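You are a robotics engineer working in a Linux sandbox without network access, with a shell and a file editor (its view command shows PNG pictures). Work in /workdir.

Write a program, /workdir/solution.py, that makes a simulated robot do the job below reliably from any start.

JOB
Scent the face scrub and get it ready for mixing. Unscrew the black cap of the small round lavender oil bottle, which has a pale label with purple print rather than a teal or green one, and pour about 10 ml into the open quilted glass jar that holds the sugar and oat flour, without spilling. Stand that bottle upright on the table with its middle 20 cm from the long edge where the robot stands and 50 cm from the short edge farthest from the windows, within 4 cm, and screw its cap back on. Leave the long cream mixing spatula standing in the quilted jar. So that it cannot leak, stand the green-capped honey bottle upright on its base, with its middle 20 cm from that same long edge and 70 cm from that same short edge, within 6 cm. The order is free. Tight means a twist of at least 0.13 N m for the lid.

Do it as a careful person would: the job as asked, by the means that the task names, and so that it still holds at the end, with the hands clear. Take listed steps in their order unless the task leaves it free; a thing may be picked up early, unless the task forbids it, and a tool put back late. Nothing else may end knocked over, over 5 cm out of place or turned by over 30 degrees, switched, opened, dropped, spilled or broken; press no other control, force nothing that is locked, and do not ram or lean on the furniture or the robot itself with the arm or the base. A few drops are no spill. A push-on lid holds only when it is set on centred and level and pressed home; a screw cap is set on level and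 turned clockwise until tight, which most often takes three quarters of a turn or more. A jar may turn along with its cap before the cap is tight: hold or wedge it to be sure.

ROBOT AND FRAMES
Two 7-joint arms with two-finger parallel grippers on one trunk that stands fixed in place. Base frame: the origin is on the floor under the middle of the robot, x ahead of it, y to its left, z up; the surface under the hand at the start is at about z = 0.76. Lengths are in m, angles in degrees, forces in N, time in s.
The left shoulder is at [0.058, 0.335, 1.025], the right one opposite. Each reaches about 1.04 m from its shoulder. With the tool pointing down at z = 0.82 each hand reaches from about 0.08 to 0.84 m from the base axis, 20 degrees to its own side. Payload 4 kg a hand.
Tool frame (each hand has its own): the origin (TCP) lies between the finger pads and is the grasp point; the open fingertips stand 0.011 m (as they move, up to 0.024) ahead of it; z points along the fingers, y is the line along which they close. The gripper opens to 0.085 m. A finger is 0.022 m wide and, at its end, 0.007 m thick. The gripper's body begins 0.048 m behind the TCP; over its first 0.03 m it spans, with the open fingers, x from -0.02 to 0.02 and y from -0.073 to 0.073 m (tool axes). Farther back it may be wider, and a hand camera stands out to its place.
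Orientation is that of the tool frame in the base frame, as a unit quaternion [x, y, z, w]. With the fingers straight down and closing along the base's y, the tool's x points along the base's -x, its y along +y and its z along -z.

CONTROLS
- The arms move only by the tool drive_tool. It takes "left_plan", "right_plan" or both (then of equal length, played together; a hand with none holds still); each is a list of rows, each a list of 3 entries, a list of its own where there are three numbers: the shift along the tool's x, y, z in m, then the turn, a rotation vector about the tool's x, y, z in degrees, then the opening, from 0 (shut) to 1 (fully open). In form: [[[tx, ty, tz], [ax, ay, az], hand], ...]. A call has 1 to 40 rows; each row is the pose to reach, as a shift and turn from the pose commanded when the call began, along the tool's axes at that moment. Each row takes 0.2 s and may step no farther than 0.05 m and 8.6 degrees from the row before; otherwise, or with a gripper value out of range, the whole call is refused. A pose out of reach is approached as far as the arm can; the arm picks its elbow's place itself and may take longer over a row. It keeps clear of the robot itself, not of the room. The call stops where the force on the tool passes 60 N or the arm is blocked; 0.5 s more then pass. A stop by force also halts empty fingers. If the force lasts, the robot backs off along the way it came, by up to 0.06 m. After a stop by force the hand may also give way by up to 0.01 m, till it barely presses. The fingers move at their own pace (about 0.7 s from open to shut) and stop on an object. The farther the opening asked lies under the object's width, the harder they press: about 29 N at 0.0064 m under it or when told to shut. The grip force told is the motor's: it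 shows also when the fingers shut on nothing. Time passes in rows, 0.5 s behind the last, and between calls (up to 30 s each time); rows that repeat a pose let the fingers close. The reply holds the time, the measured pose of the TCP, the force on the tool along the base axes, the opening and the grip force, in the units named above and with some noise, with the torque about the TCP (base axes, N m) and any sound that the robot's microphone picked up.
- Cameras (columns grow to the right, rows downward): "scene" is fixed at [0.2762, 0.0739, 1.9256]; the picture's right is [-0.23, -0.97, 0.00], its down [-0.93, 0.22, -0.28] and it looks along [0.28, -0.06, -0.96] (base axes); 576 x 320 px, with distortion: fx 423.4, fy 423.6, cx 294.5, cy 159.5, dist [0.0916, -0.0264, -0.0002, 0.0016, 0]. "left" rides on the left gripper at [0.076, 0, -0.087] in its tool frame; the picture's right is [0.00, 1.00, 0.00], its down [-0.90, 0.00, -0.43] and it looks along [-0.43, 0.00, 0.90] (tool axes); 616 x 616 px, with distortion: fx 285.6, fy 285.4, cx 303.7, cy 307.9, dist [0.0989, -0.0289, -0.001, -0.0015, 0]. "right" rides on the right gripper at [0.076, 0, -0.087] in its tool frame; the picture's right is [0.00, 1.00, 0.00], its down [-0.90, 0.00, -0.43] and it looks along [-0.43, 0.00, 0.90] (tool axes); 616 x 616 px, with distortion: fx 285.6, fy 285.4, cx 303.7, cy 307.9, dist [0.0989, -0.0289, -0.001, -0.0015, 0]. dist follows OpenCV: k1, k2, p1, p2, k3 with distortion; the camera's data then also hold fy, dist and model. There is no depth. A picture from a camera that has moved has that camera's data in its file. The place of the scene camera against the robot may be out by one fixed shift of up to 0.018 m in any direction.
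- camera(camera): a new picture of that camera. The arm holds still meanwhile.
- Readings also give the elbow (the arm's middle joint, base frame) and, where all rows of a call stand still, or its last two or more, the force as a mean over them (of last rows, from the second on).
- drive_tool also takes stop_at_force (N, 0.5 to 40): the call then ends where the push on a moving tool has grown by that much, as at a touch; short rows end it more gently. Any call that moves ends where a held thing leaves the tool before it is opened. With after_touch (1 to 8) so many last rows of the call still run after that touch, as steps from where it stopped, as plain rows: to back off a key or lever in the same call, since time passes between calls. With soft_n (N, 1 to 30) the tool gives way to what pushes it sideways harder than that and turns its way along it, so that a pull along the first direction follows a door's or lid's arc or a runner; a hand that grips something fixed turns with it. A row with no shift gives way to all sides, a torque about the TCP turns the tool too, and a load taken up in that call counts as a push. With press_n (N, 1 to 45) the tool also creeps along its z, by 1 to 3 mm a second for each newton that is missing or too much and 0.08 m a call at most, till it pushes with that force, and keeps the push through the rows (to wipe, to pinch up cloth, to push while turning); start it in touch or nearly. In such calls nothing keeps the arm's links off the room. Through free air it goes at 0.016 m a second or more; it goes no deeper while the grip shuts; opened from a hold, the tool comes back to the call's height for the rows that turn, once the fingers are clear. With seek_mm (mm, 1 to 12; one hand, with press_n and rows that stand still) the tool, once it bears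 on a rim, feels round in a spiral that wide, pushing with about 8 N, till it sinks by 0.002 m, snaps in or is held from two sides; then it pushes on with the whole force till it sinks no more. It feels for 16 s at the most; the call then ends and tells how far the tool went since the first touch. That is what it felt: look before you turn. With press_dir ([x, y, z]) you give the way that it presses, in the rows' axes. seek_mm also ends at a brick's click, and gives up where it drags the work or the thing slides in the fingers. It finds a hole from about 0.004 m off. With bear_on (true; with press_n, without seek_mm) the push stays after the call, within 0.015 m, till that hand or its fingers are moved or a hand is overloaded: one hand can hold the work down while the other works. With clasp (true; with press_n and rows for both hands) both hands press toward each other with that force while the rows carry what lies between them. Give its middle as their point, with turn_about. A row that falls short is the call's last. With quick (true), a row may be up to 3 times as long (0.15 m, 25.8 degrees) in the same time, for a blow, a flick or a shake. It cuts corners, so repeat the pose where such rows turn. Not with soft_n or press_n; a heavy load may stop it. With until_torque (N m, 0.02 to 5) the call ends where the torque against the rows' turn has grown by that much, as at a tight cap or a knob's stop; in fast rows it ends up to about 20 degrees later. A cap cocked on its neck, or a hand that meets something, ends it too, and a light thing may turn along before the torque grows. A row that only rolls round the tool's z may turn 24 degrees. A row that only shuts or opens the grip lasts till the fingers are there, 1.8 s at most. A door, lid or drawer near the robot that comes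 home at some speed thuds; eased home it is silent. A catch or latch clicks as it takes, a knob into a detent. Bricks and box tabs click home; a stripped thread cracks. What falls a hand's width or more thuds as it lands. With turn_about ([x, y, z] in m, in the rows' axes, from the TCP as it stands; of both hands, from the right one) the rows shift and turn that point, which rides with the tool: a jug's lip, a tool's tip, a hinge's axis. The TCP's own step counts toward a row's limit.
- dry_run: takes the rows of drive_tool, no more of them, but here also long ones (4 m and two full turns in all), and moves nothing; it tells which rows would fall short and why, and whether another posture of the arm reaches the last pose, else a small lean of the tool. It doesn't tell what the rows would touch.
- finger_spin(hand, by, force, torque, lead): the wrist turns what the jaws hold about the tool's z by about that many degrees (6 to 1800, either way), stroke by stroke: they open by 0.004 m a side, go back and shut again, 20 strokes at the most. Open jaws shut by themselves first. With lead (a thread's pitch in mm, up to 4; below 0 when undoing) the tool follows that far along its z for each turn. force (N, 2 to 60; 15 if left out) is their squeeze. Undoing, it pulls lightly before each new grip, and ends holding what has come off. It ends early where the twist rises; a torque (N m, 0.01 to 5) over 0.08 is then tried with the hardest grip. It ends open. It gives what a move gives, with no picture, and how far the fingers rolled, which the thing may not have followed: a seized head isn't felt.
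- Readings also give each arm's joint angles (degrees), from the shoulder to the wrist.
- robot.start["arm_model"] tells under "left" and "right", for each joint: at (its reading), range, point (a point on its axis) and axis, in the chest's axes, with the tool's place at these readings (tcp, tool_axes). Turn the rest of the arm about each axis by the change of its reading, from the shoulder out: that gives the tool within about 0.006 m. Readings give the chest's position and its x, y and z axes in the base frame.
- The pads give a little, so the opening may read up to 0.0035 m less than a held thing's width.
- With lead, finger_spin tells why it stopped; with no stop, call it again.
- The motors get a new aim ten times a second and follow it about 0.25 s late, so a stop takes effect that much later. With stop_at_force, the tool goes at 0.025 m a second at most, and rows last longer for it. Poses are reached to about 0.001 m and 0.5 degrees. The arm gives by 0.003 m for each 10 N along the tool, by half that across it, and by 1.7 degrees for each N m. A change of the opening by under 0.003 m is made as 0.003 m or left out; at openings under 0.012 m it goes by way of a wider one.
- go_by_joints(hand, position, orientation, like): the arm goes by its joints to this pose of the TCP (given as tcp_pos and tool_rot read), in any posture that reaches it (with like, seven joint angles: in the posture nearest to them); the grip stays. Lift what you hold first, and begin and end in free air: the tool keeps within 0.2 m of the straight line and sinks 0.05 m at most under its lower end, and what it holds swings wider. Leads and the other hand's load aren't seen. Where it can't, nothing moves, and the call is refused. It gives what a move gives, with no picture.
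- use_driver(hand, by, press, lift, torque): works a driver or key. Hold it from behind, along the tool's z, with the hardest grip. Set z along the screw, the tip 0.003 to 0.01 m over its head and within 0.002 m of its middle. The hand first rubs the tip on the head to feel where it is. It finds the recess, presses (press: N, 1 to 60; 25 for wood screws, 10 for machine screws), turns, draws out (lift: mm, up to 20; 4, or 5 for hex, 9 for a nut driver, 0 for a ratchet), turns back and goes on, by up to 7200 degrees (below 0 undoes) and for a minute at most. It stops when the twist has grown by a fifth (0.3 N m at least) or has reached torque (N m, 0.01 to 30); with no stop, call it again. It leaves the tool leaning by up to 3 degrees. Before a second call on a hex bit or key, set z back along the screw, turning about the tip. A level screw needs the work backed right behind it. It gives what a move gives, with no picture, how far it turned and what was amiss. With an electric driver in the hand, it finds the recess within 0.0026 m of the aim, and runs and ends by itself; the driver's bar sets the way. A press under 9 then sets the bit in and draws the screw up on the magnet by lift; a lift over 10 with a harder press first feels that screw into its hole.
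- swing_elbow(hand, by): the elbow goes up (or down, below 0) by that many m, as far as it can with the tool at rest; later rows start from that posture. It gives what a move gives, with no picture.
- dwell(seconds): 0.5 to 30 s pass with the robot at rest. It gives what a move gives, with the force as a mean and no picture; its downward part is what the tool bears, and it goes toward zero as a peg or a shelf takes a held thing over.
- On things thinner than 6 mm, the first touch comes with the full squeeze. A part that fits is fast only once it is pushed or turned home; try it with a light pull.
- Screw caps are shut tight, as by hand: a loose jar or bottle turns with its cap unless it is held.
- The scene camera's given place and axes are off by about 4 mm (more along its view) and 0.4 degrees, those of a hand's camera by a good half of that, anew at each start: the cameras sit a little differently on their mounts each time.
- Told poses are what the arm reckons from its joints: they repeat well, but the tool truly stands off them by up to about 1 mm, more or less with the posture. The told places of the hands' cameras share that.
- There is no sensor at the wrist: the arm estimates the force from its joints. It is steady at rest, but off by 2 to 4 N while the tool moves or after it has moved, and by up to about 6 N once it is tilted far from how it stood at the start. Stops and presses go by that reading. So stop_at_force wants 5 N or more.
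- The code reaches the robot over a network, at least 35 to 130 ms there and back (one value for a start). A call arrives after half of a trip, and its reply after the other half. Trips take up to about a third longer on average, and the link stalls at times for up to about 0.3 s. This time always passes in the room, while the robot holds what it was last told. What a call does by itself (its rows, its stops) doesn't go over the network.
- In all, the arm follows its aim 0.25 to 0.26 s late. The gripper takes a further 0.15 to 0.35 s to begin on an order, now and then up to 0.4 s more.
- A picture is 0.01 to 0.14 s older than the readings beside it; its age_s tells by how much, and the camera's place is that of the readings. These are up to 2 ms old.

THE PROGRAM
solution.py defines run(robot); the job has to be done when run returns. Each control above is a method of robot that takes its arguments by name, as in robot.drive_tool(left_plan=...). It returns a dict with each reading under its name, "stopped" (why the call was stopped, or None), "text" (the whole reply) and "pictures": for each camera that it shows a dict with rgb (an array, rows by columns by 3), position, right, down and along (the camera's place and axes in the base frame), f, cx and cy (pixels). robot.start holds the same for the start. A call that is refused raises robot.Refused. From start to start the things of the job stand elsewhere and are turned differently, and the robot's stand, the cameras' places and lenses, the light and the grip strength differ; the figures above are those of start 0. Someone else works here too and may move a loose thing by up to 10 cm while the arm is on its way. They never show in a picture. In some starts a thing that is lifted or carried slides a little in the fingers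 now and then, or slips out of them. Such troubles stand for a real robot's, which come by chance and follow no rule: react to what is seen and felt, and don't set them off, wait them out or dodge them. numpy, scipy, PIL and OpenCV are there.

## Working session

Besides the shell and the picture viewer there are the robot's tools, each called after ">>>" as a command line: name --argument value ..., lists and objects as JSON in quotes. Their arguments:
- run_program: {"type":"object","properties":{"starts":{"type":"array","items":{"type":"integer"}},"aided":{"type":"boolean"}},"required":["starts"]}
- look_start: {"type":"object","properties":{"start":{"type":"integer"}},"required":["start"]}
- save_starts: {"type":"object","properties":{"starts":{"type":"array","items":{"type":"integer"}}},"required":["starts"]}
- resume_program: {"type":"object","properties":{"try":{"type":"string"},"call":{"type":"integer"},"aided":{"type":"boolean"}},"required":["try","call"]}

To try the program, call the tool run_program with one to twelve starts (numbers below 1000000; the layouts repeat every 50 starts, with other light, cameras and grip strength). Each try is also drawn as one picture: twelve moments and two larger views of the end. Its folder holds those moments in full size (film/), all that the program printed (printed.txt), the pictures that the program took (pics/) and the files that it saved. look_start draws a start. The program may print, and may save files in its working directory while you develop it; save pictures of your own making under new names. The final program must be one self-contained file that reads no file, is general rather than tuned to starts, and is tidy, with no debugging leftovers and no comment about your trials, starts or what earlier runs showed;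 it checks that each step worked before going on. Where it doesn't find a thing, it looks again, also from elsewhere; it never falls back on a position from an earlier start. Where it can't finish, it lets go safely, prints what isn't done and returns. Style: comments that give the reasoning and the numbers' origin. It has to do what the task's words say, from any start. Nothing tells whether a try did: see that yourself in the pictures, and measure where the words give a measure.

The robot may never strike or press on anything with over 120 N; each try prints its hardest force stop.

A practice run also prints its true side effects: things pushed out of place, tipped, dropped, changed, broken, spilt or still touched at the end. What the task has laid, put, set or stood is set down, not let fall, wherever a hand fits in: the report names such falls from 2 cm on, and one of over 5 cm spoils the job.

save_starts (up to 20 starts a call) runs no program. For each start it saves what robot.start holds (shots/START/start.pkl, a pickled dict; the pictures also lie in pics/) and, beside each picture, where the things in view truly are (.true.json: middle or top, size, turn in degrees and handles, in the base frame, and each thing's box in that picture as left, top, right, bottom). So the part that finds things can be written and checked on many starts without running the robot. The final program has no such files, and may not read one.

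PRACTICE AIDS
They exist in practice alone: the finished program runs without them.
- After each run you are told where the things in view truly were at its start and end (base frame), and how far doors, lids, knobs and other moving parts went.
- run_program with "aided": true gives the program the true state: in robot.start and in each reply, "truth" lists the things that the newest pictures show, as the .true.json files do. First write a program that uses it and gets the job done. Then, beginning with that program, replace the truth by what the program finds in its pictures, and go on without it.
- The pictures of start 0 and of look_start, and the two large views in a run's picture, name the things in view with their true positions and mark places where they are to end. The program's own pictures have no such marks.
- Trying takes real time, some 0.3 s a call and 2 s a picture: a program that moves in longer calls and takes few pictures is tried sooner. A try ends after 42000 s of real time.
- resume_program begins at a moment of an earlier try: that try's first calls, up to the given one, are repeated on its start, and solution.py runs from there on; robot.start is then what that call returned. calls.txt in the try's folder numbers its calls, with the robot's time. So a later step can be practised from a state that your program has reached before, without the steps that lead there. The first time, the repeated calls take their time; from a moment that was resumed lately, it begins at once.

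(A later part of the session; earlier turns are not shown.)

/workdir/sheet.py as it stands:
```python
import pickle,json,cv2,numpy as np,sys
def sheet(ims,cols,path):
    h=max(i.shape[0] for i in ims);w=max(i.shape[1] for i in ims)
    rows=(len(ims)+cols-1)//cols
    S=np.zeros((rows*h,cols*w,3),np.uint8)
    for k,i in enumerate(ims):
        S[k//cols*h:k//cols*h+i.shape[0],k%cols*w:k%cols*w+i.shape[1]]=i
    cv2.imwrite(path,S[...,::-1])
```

View /workdir/v/a.png

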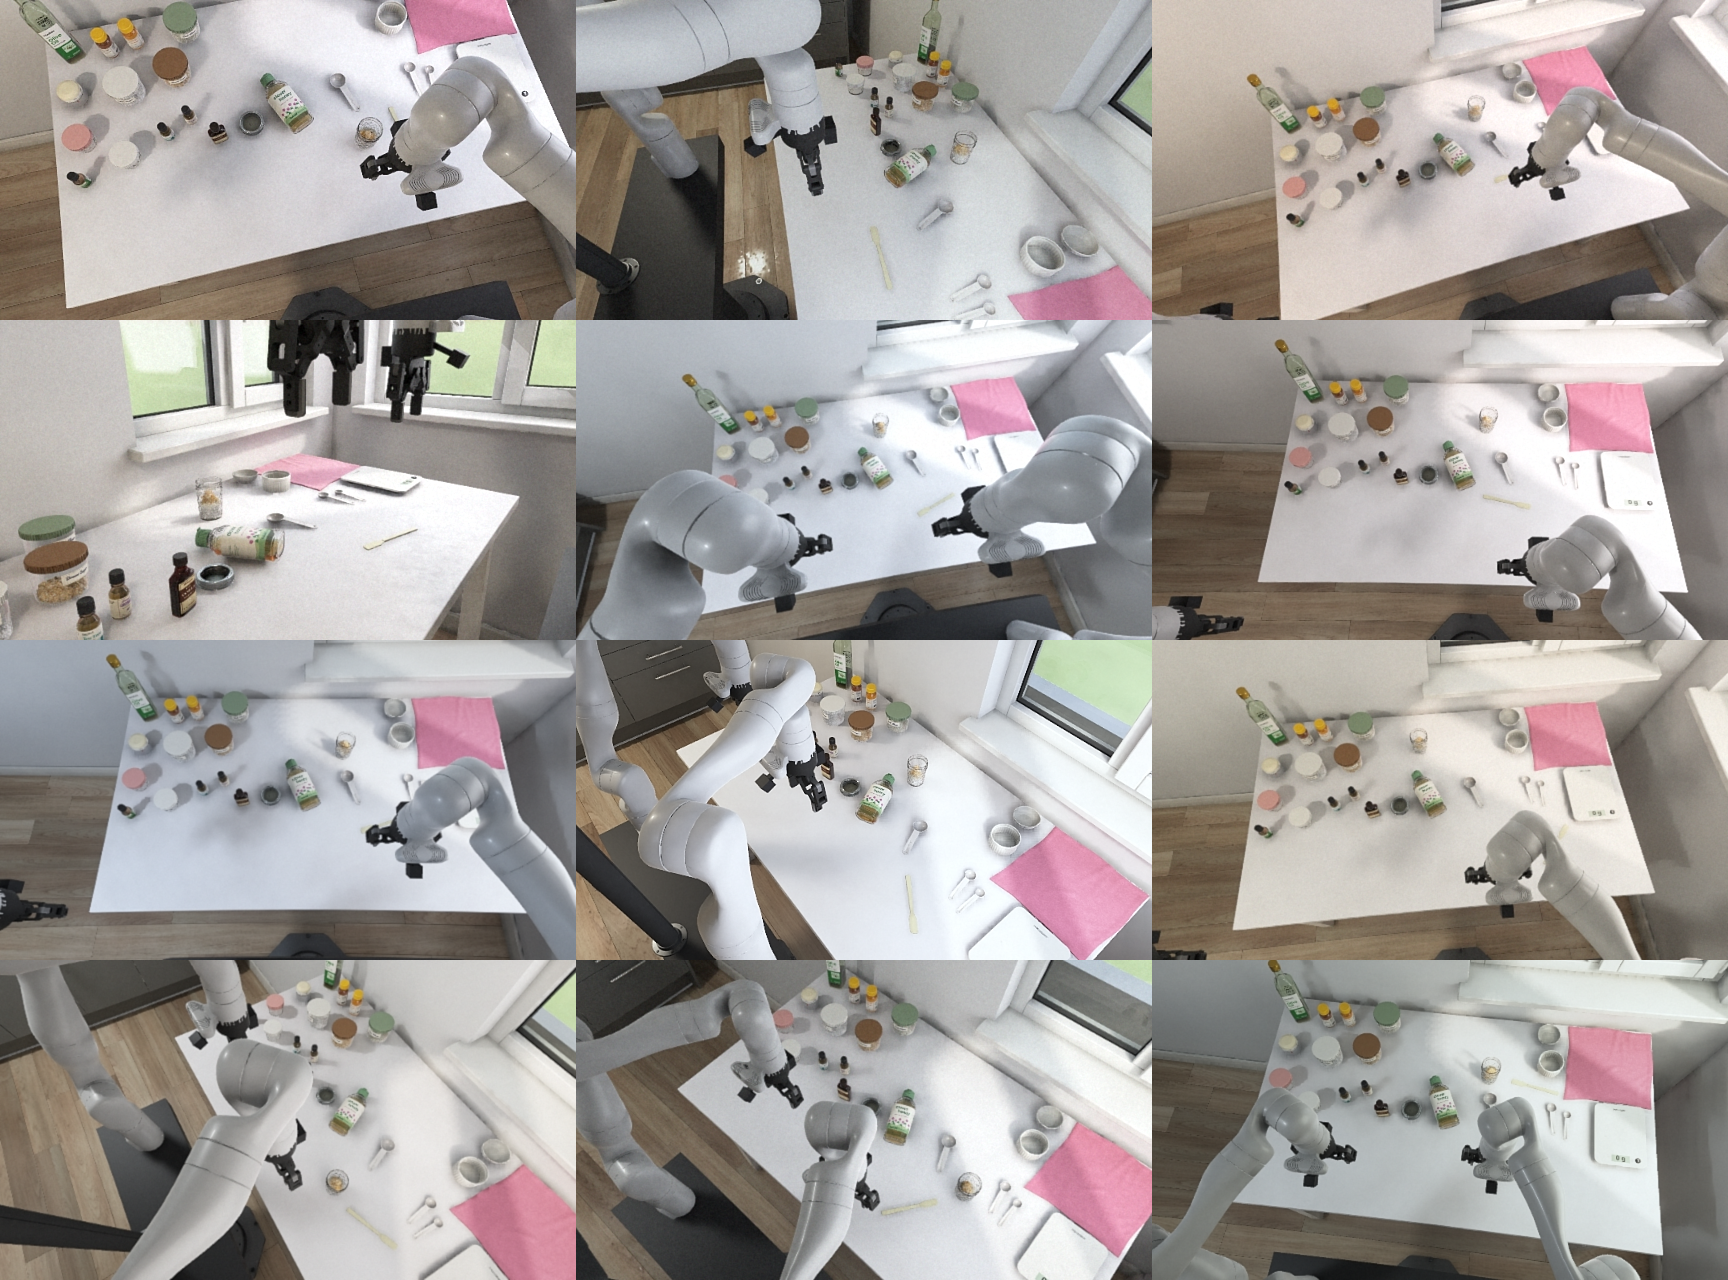

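```bash
cd /workdir; python3 -c "
from sheet import *
A={}
for s in range(40):
    T={}
    for c in ['scene','left','right']:
        for t in json.load(open(f'shots/{s}/pics/000_{c}.true.json'))['things']: T[t['name']]=t
    L=T['lavender oil bottle']['centre']; off=np.array([L[0]-0.785,L[1]-0.265,0])
    for n,t in T.items():
        p=np.array(t.get('centre',t.get('top')))-off
        A.setdefault(n,[]).append((s,tuple(np.round(p,3).tolist()),t['size'],t['yaw'],{k:v for k,v in t.items() if k not in('name','centre','top','size','yaw','box')}))
for n,l in A.items():
    print(n,len(l))
    seen=set()
    for e in l:
        if e[1] in seen: continue
        seen.add(e[1]); 
        print('   ',e if len(seen)==1 else (e[0],e[1],e[3]))
"
```

```text
lavender oil bottle 40
    (0, (0.785, 0.265, 0.8), [0.032, 0.032, 0.08], -80.0, {'tilt': 0, 'foot_top_z': [0.76, 0.84]})
quilted glass jar 40
    (0, (0.611, -0.207, 0.811), [0.066, 0.066, 0.101], 60.0, {'tilt': 0, 'foot_top_z': [0.76, 0.861]})
    (1, (0.94, -0.009, 0.811), 142.0)
    (2, (0.922, -0.149, 0.811), 82.0)
    (3, (0.968, -0.108, 0.811), 26.0)
    (4, (0.945, -0.066, 0.811), 180.0)
    (5, (0.944, -0.122, 0.811), 40.0)
    (6, (0.908, -0.166, 0.811), -134.0)
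    (7, (0.934, -0.019, 0.811), 37.0)
    (8, (0.982, 0.008, 0.811), -16.0)
    (9, (0.569, -0.203, 0.811), -110.0)
    (10, (0.702, -0.312, 0.811), 21.0)
    (11, (0.896, -0.165, 0.811), 131.0)
    (12, (0.966, -0.238, 0.811), 175.0)
    (13, (0.971, -0.023, 0.811), 38.0)
    (14, (0.922, -0.151, 0.811), 85.0)
    (15, (0.957, 0.001, 0.811), -173.0)
    (16, (0.761, -0.099, 0.811), -90.0)
    (17, (0.929, -0.017, 0.811), -25.0)
    (18, (0.942, -0.184, 0.811), -117.0)
    (19, (0.913, -0.228, 0.811), 108.0)
    (20, (0.994, -0.047, 0.811), -92.0)
    (21, (0.611, -0.177, 0.811), 170.0)
    (22, (0.896, -0.132, 0.811), 2.0)
    (23, (0.591, -0.194, 0.811), -28.0)
    (24, (0.75, -0.314, 0.811), -153.0)
    (25, (0.944, -0.109, 0.811), -150.0)
    (26, (0.936, 0.025, 0.811), 104.0)
    (27, (0.909, -0.151, 0.811), 98.0)
    (28, (0.939, -0.059, 0.811), -131.0)
    (29, (0.922, 0.039, 0.811), 8.0)
    (30, (0.952, -0.17, 0.811), -45.0)
    (33, (0.93, -0.019, 0.811), -35.0)
    (34, (0.898, -0.158, 0.811), 151.0)
    (35, (0.962, -0.171, 0.811), -172.0)
    (36, (0.775, -0.316, 0.811), 154.0)
    (37, (0.898, -0.25, 0.811), 157.0)
    (38, (1.002, -0.06, 0.811), 21.0)
    (39, (0.92, -0.104, 0.811), -82.0)
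mixing spatula 40
    (0, (0.607, -0.317, 0.762), [0.175, 0.021, 0.005], -173.0, {'tilt': 0, 'foot_top_z': [0.76, 0.765]})
    (1, (0.58, -0.257, 0.762), 87.0)
    (2, (0.635, -0.219, 0.762), 95.0)
    (3, (0.532, -0.27, 0.762), 73.0)
    (4, (0.58, -0.228, 0.762), 110.0)
    (5, (0.638, -0.191, 0.762), -103.0)
    (6, (0.631, -0.297, 0.762), 107.0)
    (7, (0.608, -0.346, 0.762), -127.0)
    (8, (0.539, -0.46, 0.762), -39.0)
    (9, (0.598, -0.361, 0.762), -70.0)
    (10, (0.557, -0.216, 0.762), -36.0)
    (11, (0.876, -0.334, 0.762), 79.0)
    (12, (0.597, -0.297, 0.762), -173.0)
    (13, (0.518, -0.361, 0.762), 119.0)
    (14, (0.642, -0.347, 0.762), -105.0)
    (15, (0.625, -0.156, 0.762), 97.0)
    (16, (0.598, -0.294, 0.762), 161.0)
    (17, (0.94, -0.233, 0.762), -134.0)
    (18, (0.561, -0.394, 0.762), -95.0)
    (19, (0.544, -0.147, 0.762), -43.0)
    (20, (0.555, -0.284, 0.762), -180.0)
    (21, (0.632, -0.327, 0.762), -83.0)
    (22, (0.588, -0.175, 0.762), 135.0)
    (23, (0.515, -0.376, 0.762), 1.0)
    (24, (0.471, -0.309, 0.762), 124.0)
    (25, (0.693, -0.296, 0.762), -25.0)
    (26, (0.603, -0.297, 0.762), -99.0)
    (27, (0.534, -0.178, 0.762), -102.0)
    (28, (0.51, -0.26, 0.762), 124.0)
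    (29, (0.659, -0.292, 0.762), 180.0)
    (30, (0.611, -0.232, 0.762), 66.0)
    (31, (0.613, -0.211, 0.762), 73.0)
    (32, (0.585, -0.241, 0.762), 42.0)
    (33, (0.7, -0.292, 0.762), 166.0)
    (34, (0.732, -0.323, 0.762), -178.0)
    (35, (0.618, -0.174, 0.762), 99.0)
    (36, (0.931, -0.242, 0.762), -27.0)
    (37, (0.617, -0.305, 0.762), 92.0)
    (38, (0.562, -0.361, 0.762), 81.0)
    (39, (0.593, -0.332, 0.762), -89.0)
honey bottle 40
    (0, (0.766, -0.009, 0.788), [0.076, 0.056, 0.178], -66.0, {'tilt': 90, 'foot_top_z': [0.76, 0.816]})
white table 13
    (1, (0.75, -0.05, 0.76), [1.36, 0.76], -90.0, {})
vanilla cap 26
    (1, (0.71, 0.195, 0.858), [0.024, 0.024, 0.015], -78.0, {'tilt': 0, 'foot_top_z': [0.85, 0.865]})
vanilla extract bottle 16
    (1, (0.71, 0.195, 0.811), [0.046, 0.025, 0.102], -78.0, {'tilt': 0, 'foot_top_z': [0.76, 0.862]})
large measuring spoon 8
    (1, (0.765, -0.192, 0.769), [0.134, 0.046, 0.018], 20.0, {'tilt': 0, 'foot_top_z': [0.76, 0.777]})
lid 16
    (1, (0.75, 0.335, 0.834), [0.024, 0.024, 0.018], -105.0, {'tilt': 0, 'foot_top_z': [0.825, 0.843]})
    (2, (0.665, 0.575, 0.834), -70.0)
    (7, (0.785, 0.265, 0.834), -80.0)
tea tree oil bottle 5
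    (7, (0.75, 0.335, 0.8), [0.032, 0.032, 0.08], -105.0, {'tilt': 0, 'foot_top_z': [0.76, 0.84]})
gift jar lid 5
    (7, (0.705, 0.45, 0.811), [0.074, 0.074, 0.016], -90.0, {'tilt': 0, 'foot_top_z': [0.803, 0.819]})
metal screw band 7
    (7, (0.735, 0.098, 0.768), [0.073, 0.073, 0.016], -60.0, {'tilt': 0, 'foot_top_z': [0.76, 0.776]})
    (10, (0.735, 0.099, 0.768), -60.0)
flat metal lid 7
    (7, (0.735, 0.098, 0.761), [0.068, 0.068, 0.002], -76.0, {'tilt': 0, 'foot_top_z': [0.76, 0.762]})
small gift jar 4
    (13, (0.705, 0.45, 0.788), [0.066, 0.066, 0.056], -90.0, {'tilt': 0, 'foot_top_z': [0.76, 0.816]})
```

>>> look_start --start 3

```text
clock: 0.0
left_tcp_pos: [0.3864, 0.2496, 1.145]
left_tool_rot: [0.0, 1.0, -0.001, 0.0]
left_ft_force: [0.0, 0.0, 0.0]
left_wrist_torque: [0.0, 0.0, 0.0]
left_gripper_width: 0.0853
left_grasp_force: 0.0
left_joint angles: [-18.2, 4.7, -34.8, 84.4, 2.6, 91.8, 163.5]
left_elbow: [0.0872, 0.3459, 1.4439]
right_tcp_pos: [0.4389, -0.137, 1.0723]
right_tool_rot: [0.0, 1.0, 0.0, 0.001]
right_ft_force: [0.0, 0.0, 0.0]
right_wrist_torque: [0.0, 0.0, 0.0]
right_gripper_width: 0.0853
right_grasp_force: 0.1
right_joint angles: [3.2, 18.9, -33.6, 82.1, 10.5, 82.0, 143.2]
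right_elbow: [0.193, -0.329, 1.4241]
chest position: [0.0, -0.0, 1.0246]
chest axes: [[1.0, -0.0002, 0.0], [0.0002, 1.0, 0.0], [0.0, 0.0, 1.0]]
pictures: runs/003_start3/pics/000_scene.png, runs/003_start3/pics/000_right.png, runs/003_start3/pics/000_left.png
```

View /workdir/runs/003_start3/pics/000_scene.png

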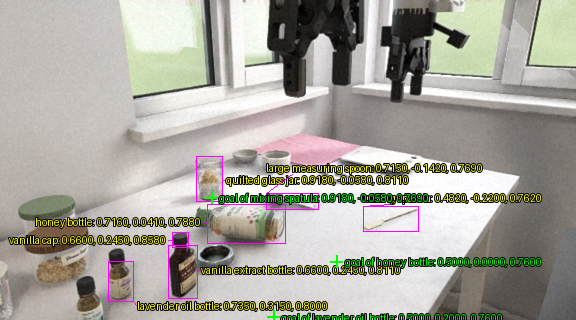

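```bash
cd /workdir; python3 -c "
from sheet import *
d=pickle.load(open(f'shots/3/start.pkl','rb'))
im=d['pictures']['scene']['rgb']
sheet([cv2.resize(im[140:320,0:440],None,fx=4,fy=4,interpolation=cv2.INTER_CUBIC)],1,'v/a.png')
"
```

```text
(no output)
```

View /workdir/v/a.png

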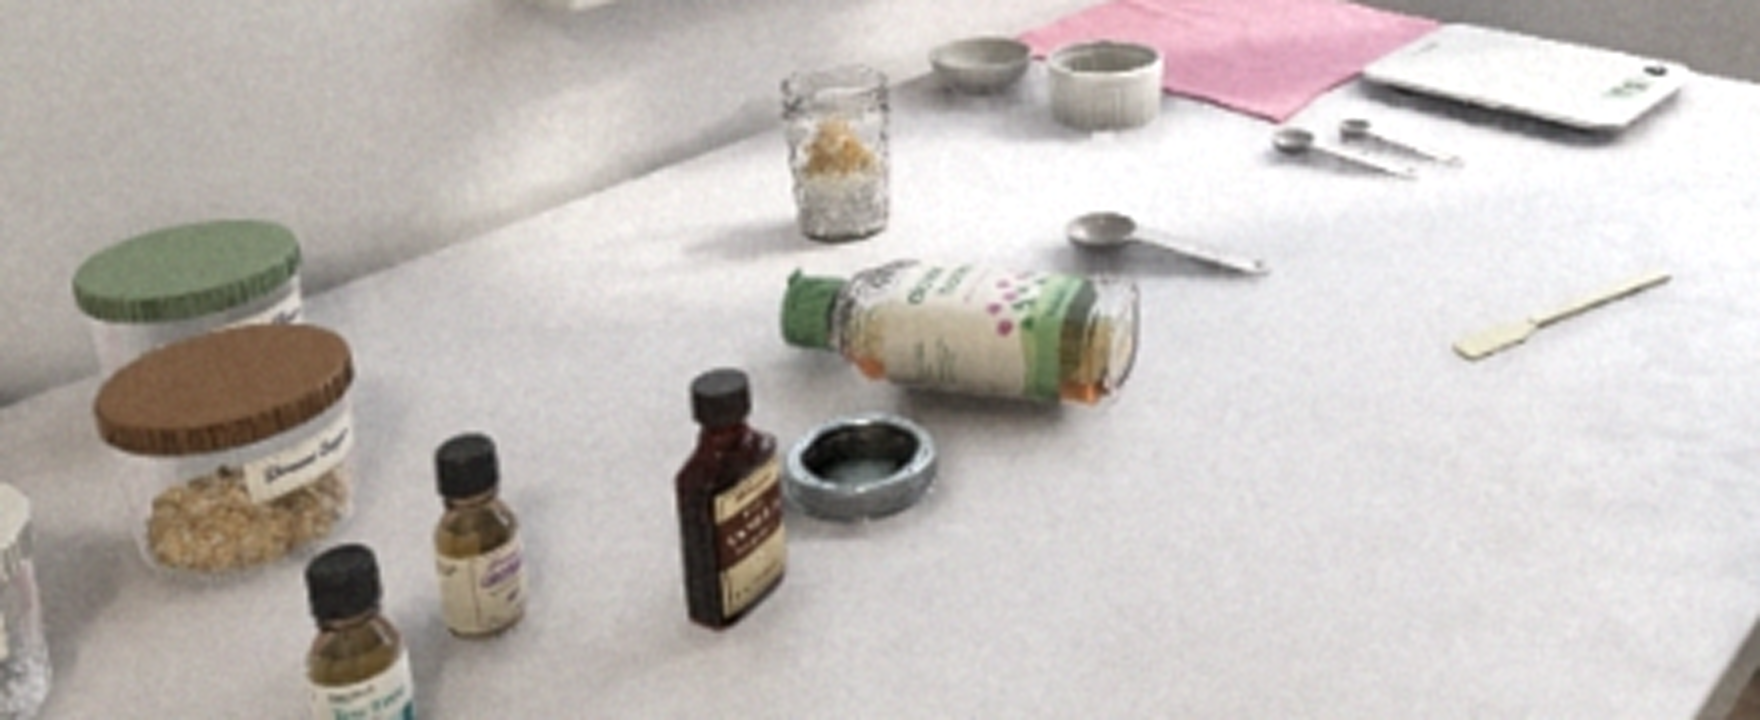

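```bash
cd /workdir; mkdir -p dev; cat > dev/base.py <<'E'
import numpy as np, cv2, pickle, json, os, time
from scipy.spatial.transform import Rotation as Rot
UP=np.array([0,0,1.])
def unit(v):
    v=np.asarray(v,float); return v/np.linalg.norm(v)
def rv(v): return Rot.from_rotvec(np.asarray(v,float),degrees=True).as_matrix()
def aim(az,dip,roll=0):
    """tool z at azimuth az, dip below the horizon; tool x (camera side) up"""
    a,d=np.radians([az,dip])
    z=np.array([np.cos(a)*np.cos(d),np.sin(a)*np.cos(d),-np.sin(d)])
    x=np.array([np.cos(a)*np.sin(d),np.sin(a)*np.sin(d),np.cos(d)])
    return np.c_[x,np.cross(z,x),z]@rv([0,0,roll])
class Bot:
    def __init__(s,robot):
        s.r=robot; s.last=robot.start; s.n=0
        s.cmd={h:s.meas(h) for h in('left','right')}
        s.op={h:min(1,s.last[h+'_gripper_width']/0.085) for h in('left','right')}
    def meas(s,h):
        return np.array(s.last[h+'_tcp_pos']),Rot.from_quat(s.last[h+'_tool_rot']).as_matrix()
    def log(s,tag,h):
        p,R=s.meas(h); L=s.last
        print(tag,h,'t',L['clock'],'p',p,'err',np.round(p-s.cmd[h][0],4),np.round(np.degrees(Rot.from_matrix(R@s.cmd[h][1].T).magnitude()),1),'F',L[h+'_ft_force'],'T',L[h+'_wrist_torque'],'w',L[h+'_gripper_width'],L[h+'_grasp_force'],'q',L[h+'_joint angles'],L['stopped'],list(L.get('pictures',{})))
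    def path(s,h,poses,op=None,step=0.04,turn=8,**kw):
        p0,R0=s.cmd[h]; pts=[]
        if op is not None: s.op[h]=op
        for p,R in poses:
            p=np.asarray(p,float); w=Rot.from_matrix(R@R0.T).as_rotvec(degrees=True)
            n=int(max(1,np.ceil(np.linalg.norm(p-p0)/step),np.ceil(np.linalg.norm(w)/turn)))
            pts+=[(p0+(p-p0)*k/n,rv(w*k/n)@R0) for k in range(1,n+1)]
            p0,R0=p,R
        for i in range(0,len(pts),40):
            c,C=s.cmd[h]; ch=pts[i:i+40]
            rows=[[(C.T@(p-c)).tolist(),Rot.from_matrix(C.T@R).as_rotvec(degrees=True).tolist(),s.op[h]] for p,R in ch]
            s.last=s.r.drive_tool(**{h+'_plan':rows},**kw)
            s.cmd[h]=ch[-1]; s.log('move',h)
            if s.last['stopped']:
                print(s.last['text']); s.cmd[h]=s.meas(h); break
        return s.last
    def move(s,h,p=None,R=None,**kw):
        return s.path(h,[(s.cmd[h][0] if p is None else p,s.cmd[h][1] if R is None else R)],**kw)
    def grip(s,h,op):
        return s.move(h,op=op)
    def joints(s,h,p,R,like=None):
        kw={} if like is None else {'like':list(map(float,like))}
        s.last=s.r.go_by_joints(hand=h,position=list(map(float,p)),orientation=Rot.from_matrix(R).as_quat().tolist(),**kw)
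        s.cmd[h]=(np.array(p,float),R); s.log('joints',h); return s.last
    def look(s,c,name=None):
        s.last=s.r.camera(camera=c); pic=s.last['pictures'][c]
        s.n+=1
        pickle.dump({k:v for k,v in s.last.items()},open(f'look{s.n:02d}_{name or c}.pkl','wb'))
        return pic
def truth(rep,name):
    t=rep['truth']
    if isinstance(t,dict): t=t.get('things',t)
    return [x for x in t if x['name']==name]
E
cat > dev/e1.py <<'E'
def run(robot):
    print(os.getcwd(),os.listdir('.'))
    print(robot.start['truth'])
    b=Bot(robot)
    L=np.array(truth(robot.start,'lavender oil bottle')[0]['centre'])
    H=np.array(truth(robot.start,'honey bottle')[0]['centre'])
    J=np.array(truth(robot.start,'quilted glass jar')[0]['centre'])
    S=np.array(truth(robot.start,'mixing spatula')[0]['centre'])
    b.move('right',[0.45,-0.3,1.1])
    print(b.last['text'])
    b.joints('left',[0.45,0.3,1.05],aim(0,70))
    print(b.last['text'])
    b.look('left')
    print(b.last['text'],b.last['truth'])
    b.move('left',L+[-0.15,0,0.13],aim(0,40)); b.look('left')
    b.move('left',L+[-0.13,0,0.07],aim(0,15)); b.look('left')
    b.move('left',L+[-0.05,0,0.06],aim(0,15)); b.look('left')
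    b.move('left',L+[-0.05,0,0.2],aim(0,45))
    b.move('left',H+[-0.08,0,0.15],aim(0,65)); b.look('left')
    b.move('left',H+[-0.03,0,0.08],aim(0,65)); b.look('left')
    b.move('left',[0.45,0.3,1.05],aim(0,70))
    b.joints('right',[0.45,-0.3,1.05],aim(0,70)); b.look('right')
    b.move('right',S+[-0.03,0,0.08],aim(0,65)); b.look('right')
    b.move('right',S+[-0.03,0,0.25],aim(0,65))
    b.move('right',J+[-0.15,0,0.15],aim(10,35)); b.look('right')
    b.move('right',J+[-0.06,0,0.11],aim(10,35)); b.look('right')
    b.look('scene')
E
cat dev/base.py dev/e1.py > solution.py
```

```text
(no output)
```

>>> run_program --starts '[2]' --aided true

```text
start 2: the program ran to its end; ended at 39 s after 25 calls; force stops 0; side effects: none; picture: runs/004_start2/film.png
truly, at the start (base frame, m): lavender oil bottle middle [0.735, 0.315, 0.8], turned -80.0 degrees; quilted glass jar middle [0.872, -0.099, 0.811], turned 82.0 degrees; mixing spatula middle [0.585, -0.169, 0.762], turned 95.0 degrees; honey bottle middle [0.716, 0.041, 0.788], turned -66.0 degrees; large measuring spoon middle [0.715, -0.142, 0.769], turned 20.0 degrees; lid middle [0.615, 0.625, 0.834], turned -70.0 degrees
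truly, at the end (base frame, m): lavender oil bottle middle [0.735, 0.315, 0.8], turned -80.0 degrees; quilted glass jar middle [0.872, -0.099, 0.811], turned 82.0 degrees; mixing spatula middle [0.585, -0.169, 0.762], turned 95.0 degrees; honey bottle middle [0.716, 0.041, 0.788], turned -66.0 degrees; large measuring spoon middle [0.715, -0.142, 0.769], turned 20.0 degrees; honey cap middle [0.793, 0.075, 0.788], turned -66.0 degrees; honey flip lid middle [0.805, 0.08, 0.789], turned to 0.0 degrees (shut 0.0, open 165.0); vanilla cap middle [0.66, 0.245, 0.858], turned -78.0 degrees; ramekin middle [0.915, -0.33, 0.783], turned -90.0 degrees; medium measuring spoon middle [0.709, -0.35, 0.766], turned 7.0 degrees; metal screw band middle [0.685, 0.148, 0.768], turned -60.0 degrees; flat metal lid middle [0.685, 0.148, 0.761], turned -76.0 degrees; vanilla extract bottle middle [0.66, 0.245, 0.811], turned -78.0 degrees; lid middle [0.7, 0.385, 0.834], turned -105.0 degrees; dip dish middle [1.035, -0.32, 0.775], turned -90.0 degrees; lid middle [0.735, 0.315, 0.834], turned -80.0 degrees
truly, parts that move: honey flip lid turns from 0 (shut) to 165 (open) degrees: 0 at the start, 0 to 0 on the way, 0 at the end
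65], 'size': [0.106, 0.027, 0.01], 'yaw': -2.0, 'tilt': 0, 'foot_top_z': [0.76, 0.77]}, {'name': 'medium measuring spoon', 'centre': [0.709, -0.35, 0.766], 'size': [0.116, 0.033, 0.012], 'yaw': 7.0, 'tilt': 0, 'foot_top_z': [0.76, 0.772]}]
move left t 10.8 p [0.5851 0.3153 0.9301] err [0.0001 0.0003 0.0001] 0.2 F [1.8, 1.3, -1.2] T [-0.07, 0.21, -0.02] w 0.0851 0.0 q [14.3, 22.2, 14.7, 134.0, 6.8, -25.9, -10.7] None []
move left t 12.7 p [0.6056 0.3155 0.8708] err [0.0006 0.0005 0.0008] 0.3 F [1.4, 2.3, -0.1] T [-0.42, 0.01, -0.09] w 0.0851 0.0 q [12.9, 58.7, 12.6, 142.7, -3.2, -94.5, -12.4] None []
move left t 13.9 p [0.6861 0.3148 0.8607] err [ 0.0011 -0.0002  0.0007] 0.2 F [3.2, 1.3, -1.3] T [-0.2, 0.02, -0.17] w 0.0851 0.0 q [12.8, 57.7, 13.9, 128.1, -2.0, -79.4, -12.4] None []
move left t 16.1 p [0.6849 0.3146 1.0005] err [-0.0001 -0.0004  0.0005] 0.1 F [2.1, 1.8, -0.2] T [-0.32, 0.26, -0.19] w 0.0851 0.2 q [0.9, 22.3, -1.3, 105.9, 14.2, 7.1, -15.3] None []
move left t 18.2 p [0.6353 0.0407 0.9373] err [-0.0007 -0.0003 -0.0007] 0.4 F [2.7, 1.3, -0.4] T [-0.03, 0.36, -0.15] w 0.0851 0.1 q [39.1, 36.8, 10.2, 80.8, 10.7, 42.1, -38.8] None []
move left t 19.5 p [0.686  0.0414 0.8675] err [ 0.      0.0004 -0.0005] 0.2 F [0.1, 2.4, -1.0] T [-0.3, 0.1, -0.04] w 0.0851 0.1 q [35.0, 46.7, 9.1, 75.2, 9.5, 37.0, -36.7] None []
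move left t 22.2 p [0.4493 0.3005 1.0501] err [-0.0007  0.0005  0.0001] 0.1 F [0.5, 1.6, -1.0] T [-0.14, -0.1, 0.04] w 0.0851 0.1 q [14.8, -1.9, 8.8, 111.3, 3.1, 50.6, -7.6] None []
joints right t 30.2 p [ 0.4499 -0.3     1.0504] err [-0.0001  0.      0.0004] 0.2 F [-0.9, 0.0, 0.2] T [0.05, -0.09, 0.23] w 0.0851 0.1 q [-95.4, -19.7, -77.4, 109.2, -28.8, 58.1, 27.5] None []
move right t 32.4 p [ 0.5545 -0.1693  0.8418] err [-0.0005 -0.0003 -0.0002] 0.2 F [-0.8, -0.2, -0.3] T [-0.26, 0.02, 0.1] w 0.0851 0.0 q [-122.2, -43.7, -123.6, 112.8, -68.8, 29.6, 40.8] None []
move right t 34.2 p [ 0.5545 -0.1699  1.0122] err [-0.0005 -0.0009  0.0002] 0.2 F [-0.6, -0.8, -1.3] T [0.12, -0.1, 0.1] w 0.0851 0.2 q [-109.3, -34.3, -101.2, 98.5, -42.4, 52.8, 18.2] None []
move right t 37.3 p [ 0.7219 -0.0985  0.9609] err [-0.0001  0.0005 -0.0001] 0.2 F [-1.1, -0.6, -1.4] T [-0.03, -0.07, 0.02] w 0.0851 0.2 q [-123.7, -47.0, -123.1, 101.4, -120.3, 24.2, 90.0] None []
move right t 38.5 p [ 0.8118 -0.0985  0.9201] err [-0.0002  0.0005 -0.0009] 0.3 F [-0.2, -1.0, -1.3] T [0.05, 0.13, 0.32] w 0.0851 0.1 q [-135.5, -56.0, -130.4, 85.1, -114.4, 22.8, 81.9] None []
```

```bash
cd /workdir; ls -R runs/004_start2 | head -80; cut -c1-900 runs/004_start2/printed.txt | head -70; cat runs/004_start2/calls.txt | cut -c1-200
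```

```text
runs/004_start2:
calls.txt
film
film.png
look01_left.pkl
look02_left.pkl
look03_left.pkl
look04_left.pkl
look05_left.pkl
look06_left.pkl
look07_right.pkl
look08_right.pkl
look09_right.pkl
look10_right.pkl
look11_scene.pkl
pics
printed.txt
solution.py

runs/004_start2/film:
00_0s.png
01_9s.png
02_9s.png
03_14s.png
04_19s.png
05_19s.png
06_30s.png
07_30s.png
08_37s.png
09_39s.png
10_39s.png
11_39s.png

runs/004_start2/pics:
000_left.json
000_left.png
000_right.json
000_right.png
000_scene.json
000_scene.png
004_left.json
004_left.png
006_left.json
006_left.png
008_left.json
008_left.png
011_left.json
011_left.png
014_left.json
014_left.png
017_left.json
017_left.png
021_right.json
021_right.png
023_right.json
023_right.png
027_right.json
027_right.png
029_right.json
029_right.png
030_scene.json
030_scene.png
/workdir/runs/004_start2 ['.link', 'solution.py', 'printed.txt', 'pics']
[{'name': 'lavender oil bottle', 'centre': [0.735, 0.315, 0.8], 'size': [0.032, 0.032, 0.08], 'yaw': -80.0, 'tilt': 0, 'foot_top_z': [0.76, 0.84]}, {'name': 'quilted glass jar', 'centre': [0.872, -0.099, 0.811], 'size': [0.066, 0.066, 0.101], 'yaw': 82.0, 'tilt': 0, 'foot_top_z': [0.76, 0.861]}, {'name': 'mixing spatula', 'centre': [0.585, -0.169, 0.762], 'size': [0.175, 0.021, 0.005], 'yaw': 95.0, 'tilt': 0, 'foot_top_z': [0.76, 0.765]}, {'name': 'honey bottle', 'centre': [0.716, 0.041, 0.788], 'size': [0.076, 0.056, 0.178], 'yaw': -66.0, 'tilt': 90, 'foot_top_z': [0.76, 0.816]}, {'name': 'large measuring spoon', 'centre': [0.715, -0.142, 0.769], 'size': [0.134, 0.046, 0.018], 'yaw': 20.0, 'tilt': 0, 'foot_top_z': [0.76, 0.777]}, {'name': 'lid', 'centre': [0.615, 0.625, 0.834], 'size': [0.024, 0.024, 0.018], 'yaw': -70.0, 'tilt': 0, 'foot_top_z': [0.825, 0.843]}]
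move right t 1.9 p [ 0.4497 -0.2999  1.1002] err [-0.0003  0.0001  0.0002] 0.1 F [-0.6, 0.3, -0.4] T [0.09, 0.04, 0.09] w 0.0851 0.1 q [-9.8, 11.6, -17.6, 84.1, 3.4, 84.9, 172.1] None []
clock: 1.9
left_tcp_pos: [0.277, 0.5998, 1.1275]
left_tool_rot: [0.0, 1.0, 0.0, 0.0]
left_ft_force: [-0.1, -0.5, -0.1]
left_wrist_torque: [0.04, -0.01, 0.0]
left_gripper_width: 0.0851
left_grasp_force: 0.1
left_joint angles: [-52.6, 4.4, -1.2, 87.0, 0.1, 88.6, -128.7]
left_elbow: [0.075, 0.3591, 1.444]
right_tcp_pos: [0.4497, -0.2999, 1.1002]
right_tool_rot: [0.001, 1.0, 0.001, 0.0]
right_ft_force: [-0.6, 0.3, -0.4]
right_wrist_torque: [0.09, 0.04, 0.09]
right_gripper_width: 0.0851
right_grasp_force: 0.1
right_joint angles: [-9.8, 11.6, -17.6, 84.1, 3.4, 84.9, 172.1]
right_elbow: [0.14, -0.3501, 1.4373]
right joints allow a turn about the tool's z of: [360.0, 0.0]
chest position: [0.0001, 0.0001, 1.0249]
chest axes: [[1.0, -0.0001, 0.0], [0.0001, 1.0, 0.0], [0.0, 0.0, 1.0]]
joints left t 8.8 p [0.4501 0.3    1.0501] err [0.0001 0.     0.0001] 0.4 F [1.5, 2.5, -0.3] T [-0.29, 0.27, -0.18] w 0.0851 0.1 q [8.3, -1.4, 2.6, 110.7, 2.5, 51.1, -7.2] None []
clock: 8.8
left_tcp_pos: [0.4501, 0.3, 1.0501]
left_tool_rot: [0.985, 0.002, 0.171, 0.0]
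left_ft_force: [1.5, 2.5, -0.3]
left_wrist_torque: [-0.29, 0.27, -0.18]
left_gripper_width: 0.0851
left_grasp_force: 0.1
left_joint angles: [8.3, -1.4, 2.6, 110.7, 2.5, 51.1, -7.2]
left_elbow: [0.051, 0.337, 1.4449]
right_tcp_pos: [0.4501, -0.2991, 1.1001]
right_tool_rot: [0.001, 1.0, 0.0, 0.0]
right_ft_force: [-0.9, 0.0, -0.3]
right_wrist_torque: [0.13, -0.08, 0.12]
right_gripper_width: 0.0851
right_grasp_force: 0.1
right_joint angles: [-9.6, 11.6, -17.7, 84.1, 3.5, 84.9, 171.9]
right_elbow: [0.141, -0.3489, 1.437]
chest position: [0.0001, 0.0001, 1.0249]
chest axes: [[1.0, 0.0, 0.0], [0.0, 1.0, 0.0], [0.0, 0.0, 1.0]]
taken [{'name': 'lavender oil bottle', 'centre': [0.735, 0.315, 0.8], 'size': [0.032, 0.032, 0.08], 'yaw': -80.0, 'tilt': 0, 'foot_top_z': [0.76, 0.84]}, {'name': 'quilted glass jar', 'centre': [0.872, -0.099, 0.811], 'size': [0.066, 0.066, 0.101], 'yaw': 82.0, 'tilt': 0, 'foot_top_z': [0.76, 0.861]}, {'name': 'mixing spatula', 'centre': [0.585, -0.169, 0.762], 'size': [0.175, 0.021, 0.005], 'yaw': 95.0, 'tilt': 0, 'foot_top_z': [0.76, 0.765]}, {'name': 'honey bottle', 'centre': [0.716, 0.041, 0.788], 'size': [0.076, 0.056, 0.178], 'yaw': -66.0, 'tilt': 90, 'foot_top_z': [0.76, 0.816]}, {'name': 'vanilla cap', 'centre': [0.66, 0.245, 0.858], 'size': [0.024, 0.024, 0.015], 'yaw': -78.0, 'tilt': 0, 'foot_top_z': [0.85, 0.865]}, {'name': 'vanilla extract bottle', 'centre': [0.66, 0.245, 0.811], 'size': [0.046, 0.025, 0.102], 'yaw': -78.0, 'tilt': 0, 'foot_top_z': [0.76, 0.862]}, {'name': 'l
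move left t 10.8 p [0.5851 0.3153 0.9301] err [0.0001 0.0003 0.0001] 0.2 F [1.8, 1.3, -1.2] T [-0.07, 0.21, -0.02] w 0.0851 0.0 q [14.3, 22.2, 14.7, 134.0, 6.8, -25.9, -10.7] None []
move left t 12.7 p [0.6056 0.3155 0.8708] err [0.0006 0.0005 0.0008] 0.3 F [1.4, 2.3, -0.1] T [-0.42, 0.01, -0.09] w 0.0851 0.0 q [12.9, 58.7, 12.6, 142.7, -3.2, -94.5, -12.4] None []
move left t 13.9 p [0.6861 0.3148 0.8607] err [ 0.0011 -0.0002  0.0007] 0.2 F [3.2, 1.3, -1.3] T [-0.2, 0.02, -0.17] w 0.0851 0.0 q [12.8, 57.7, 13.9, 128.1, -2.0, -79.4, -12.4] None []
move left t 16.1 p [0.6849 0.3146 1.0005] err [-0.0001 -0.0004  0.0005] 0.1 F [2.1, 1.8, -0.2] T [-0.32, 0.26, -0.19] w 0.0851 0.2 q [0.9, 22.3, -1.3, 105.9, 14.2, 7.1, -15.3] None []
move left t 18.2 p [0.6353 0.0407 0.9373] err [-0.0007 -0.0003 -0.0007] 0.4 F [2.7, 1.3, -0.4] T [-0.03, 0.36, -0.15] w 0.0851 0.1 q [39.1, 36.8, 10.2, 80.8, 10.7, 42.1, -38.8] None []
move left t 19.5 p [0.686  0.0414 0.8675] err [ 0.      0.0004 -0.0005] 0.2 F [0.1, 2.4, -1.0] T [-0.3, 0.1, -0.04] w 0.0851 0.1 q [35.0, 46.7, 9.1, 75.2, 9.5, 37.0, -36.7] None []
move left t 22.2 p [0.4493 0.3005 1.0501] err [-0.0007  0.0005  0.0001] 0.1 F [0.5, 1.6, -1.0] T [-0.14, -0.1, 0.04] w 0.0851 0.1 q [14.8, -1.9, 8.8, 111.3, 3.1, 50.6, -7.6] None []
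joints right t 30.2 p [ 0.4499 -0.3     1.0504] err [-0.0001  0.      0.0004] 0.2 F [-0.9, 0.0, 0.2] T [0.05, -0.09, 0.23] w 0.0851 0.1 q [-95.4, -19.7, -77.4, 109.2, -28.8, 58.1, 27.5] None []
move right t 32.4 p [ 0.5545 -0.1693  0.8418] err [-0.0005 -0.0003 -0.0002] 0.2 F [-0.8, -0.2, -0.3] T [-0.26, 0.02, 0.1] w 0.0851 0.0 q [-122.2, -43.7, -123.6, 112.8, -68.8, 29.6, 40.8] None []
move right t 34.2 p [ 0.5545 -0.1699  1.0122] err [-0.0005 -0.0009  0.0002] 0.2 F [-0.6, -0.8, -1.3] T [0.12, -0.1, 0.1] w 0.0851 0.2 q [-109.3, -34.3, -101.2, 98.5, -42.4, 52.8, 18.2] None []
move right t 37.3 p [ 0.7219 -0.0985  0.9609] err [-0.0001  0.0005 -0.0001] 0.2 F [-1.1, -0.6, -1.4] T [-0.03, -0.07, 0.02] w 0.0851 0.2 q [-123.7, -47.0, -123.1, 101.4, -120.3, 24.2, 90.0] None []
move right t 38.5 p [ 0.8118 -0.0985  0.9201] err [-0.0002  0.0005 -0.0009] 0.3 F [-0.2, -1.0, -1.3] T [0.05, 0.13, 0.32] w 0.0851 0.1 q [-135.5, -56.0, -130.4, 85.1, -114.4, 22.8, 81.9] None []
1 1.9 s drive_tool
2 8.8 s go_by_joints
3 8.8 s camera
4 10.8 s drive_tool
5 10.8 s camera
6 12.7 s drive_tool
7 12.7 s camera
8 13.9 s drive_tool
9 13.9 s camera
10 16.1 s drive_tool
11 18.2 s drive_tool
12 18.3 s camera
13 19.5 s drive_tool
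14 19.5 s camera
15 22.2 s drive_tool
16 30.2 s go_by_joints
17 30.3 s camera
18 32.4 s drive_tool
19 32.5 s camera
20 34.2 s drive_tool
21 37.3 s drive_tool
22 37.4 s camera
23 38.5 s drive_tool
24 38.6 s camera
25 38.6 s camera
```

View /workdir/runs/004_start2/film.png

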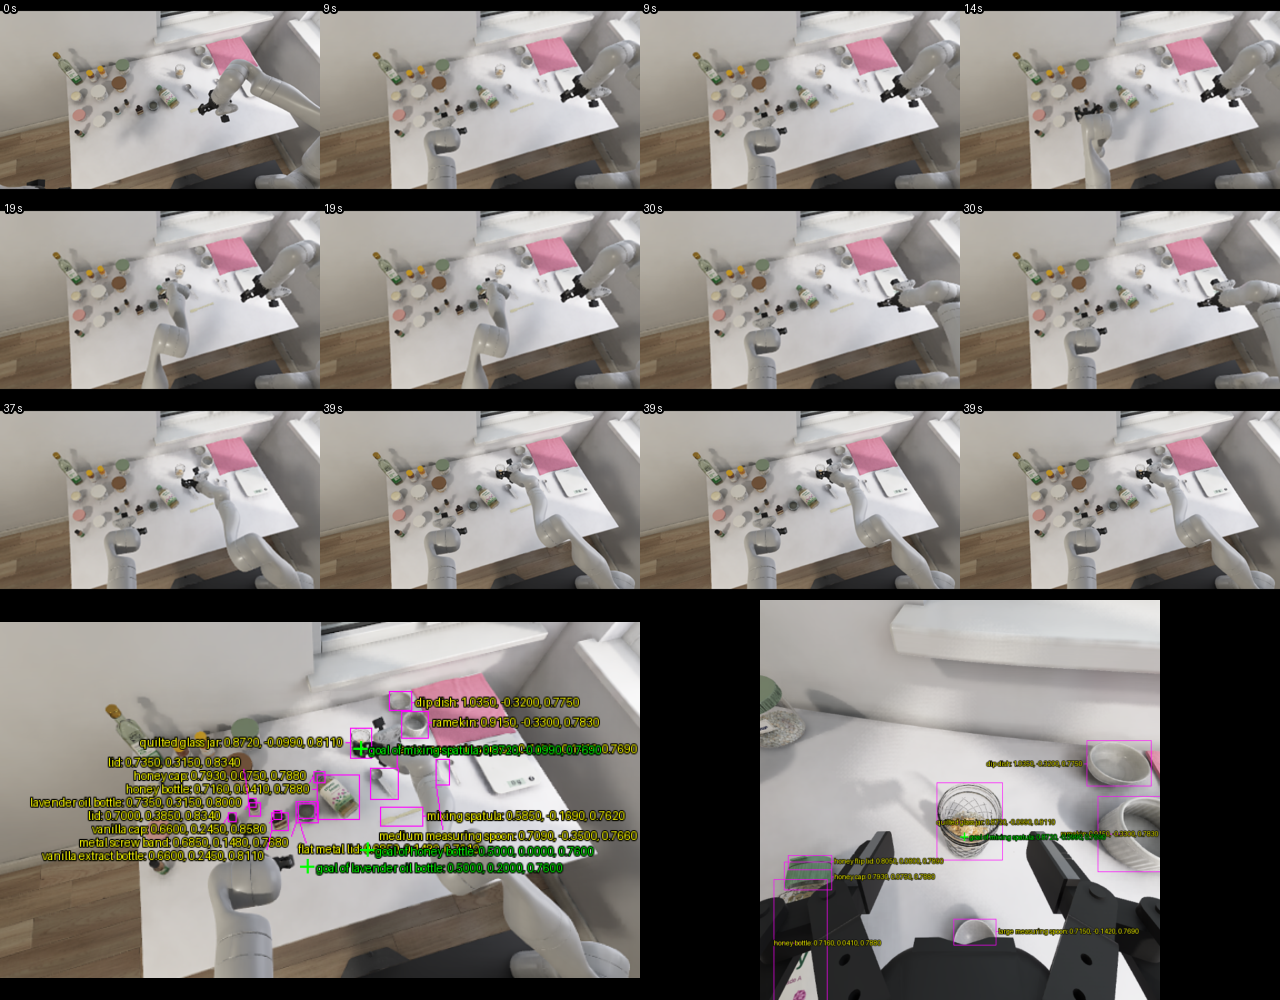

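```bash
cd /workdir; cat > show.py <<'E'
import sys,glob,cv2,numpy as np
from sheet import sheet
# show.py out cols files...
out,cols=sys.argv[1],int(sys.argv[2]); ims=[]
for f in sys.argv[3:]:
    im=cv2.imread(f); cv2.putText(im,'/'.join(f.split('/')[-3::2])[-40:],(4,14),0,0.45,(0,0,255),1); ims.append(im[...,::-1])
sheet(ims,cols,out)
E
P=runs/004_start2/pics; python3 show.py v/a.png 3 $P/0{04,06,08,11,14,17}_left.png;  python3 show.py v/b.png 2 $P/0{21,23,27,29}_right.png
```

```text
(no output)
```

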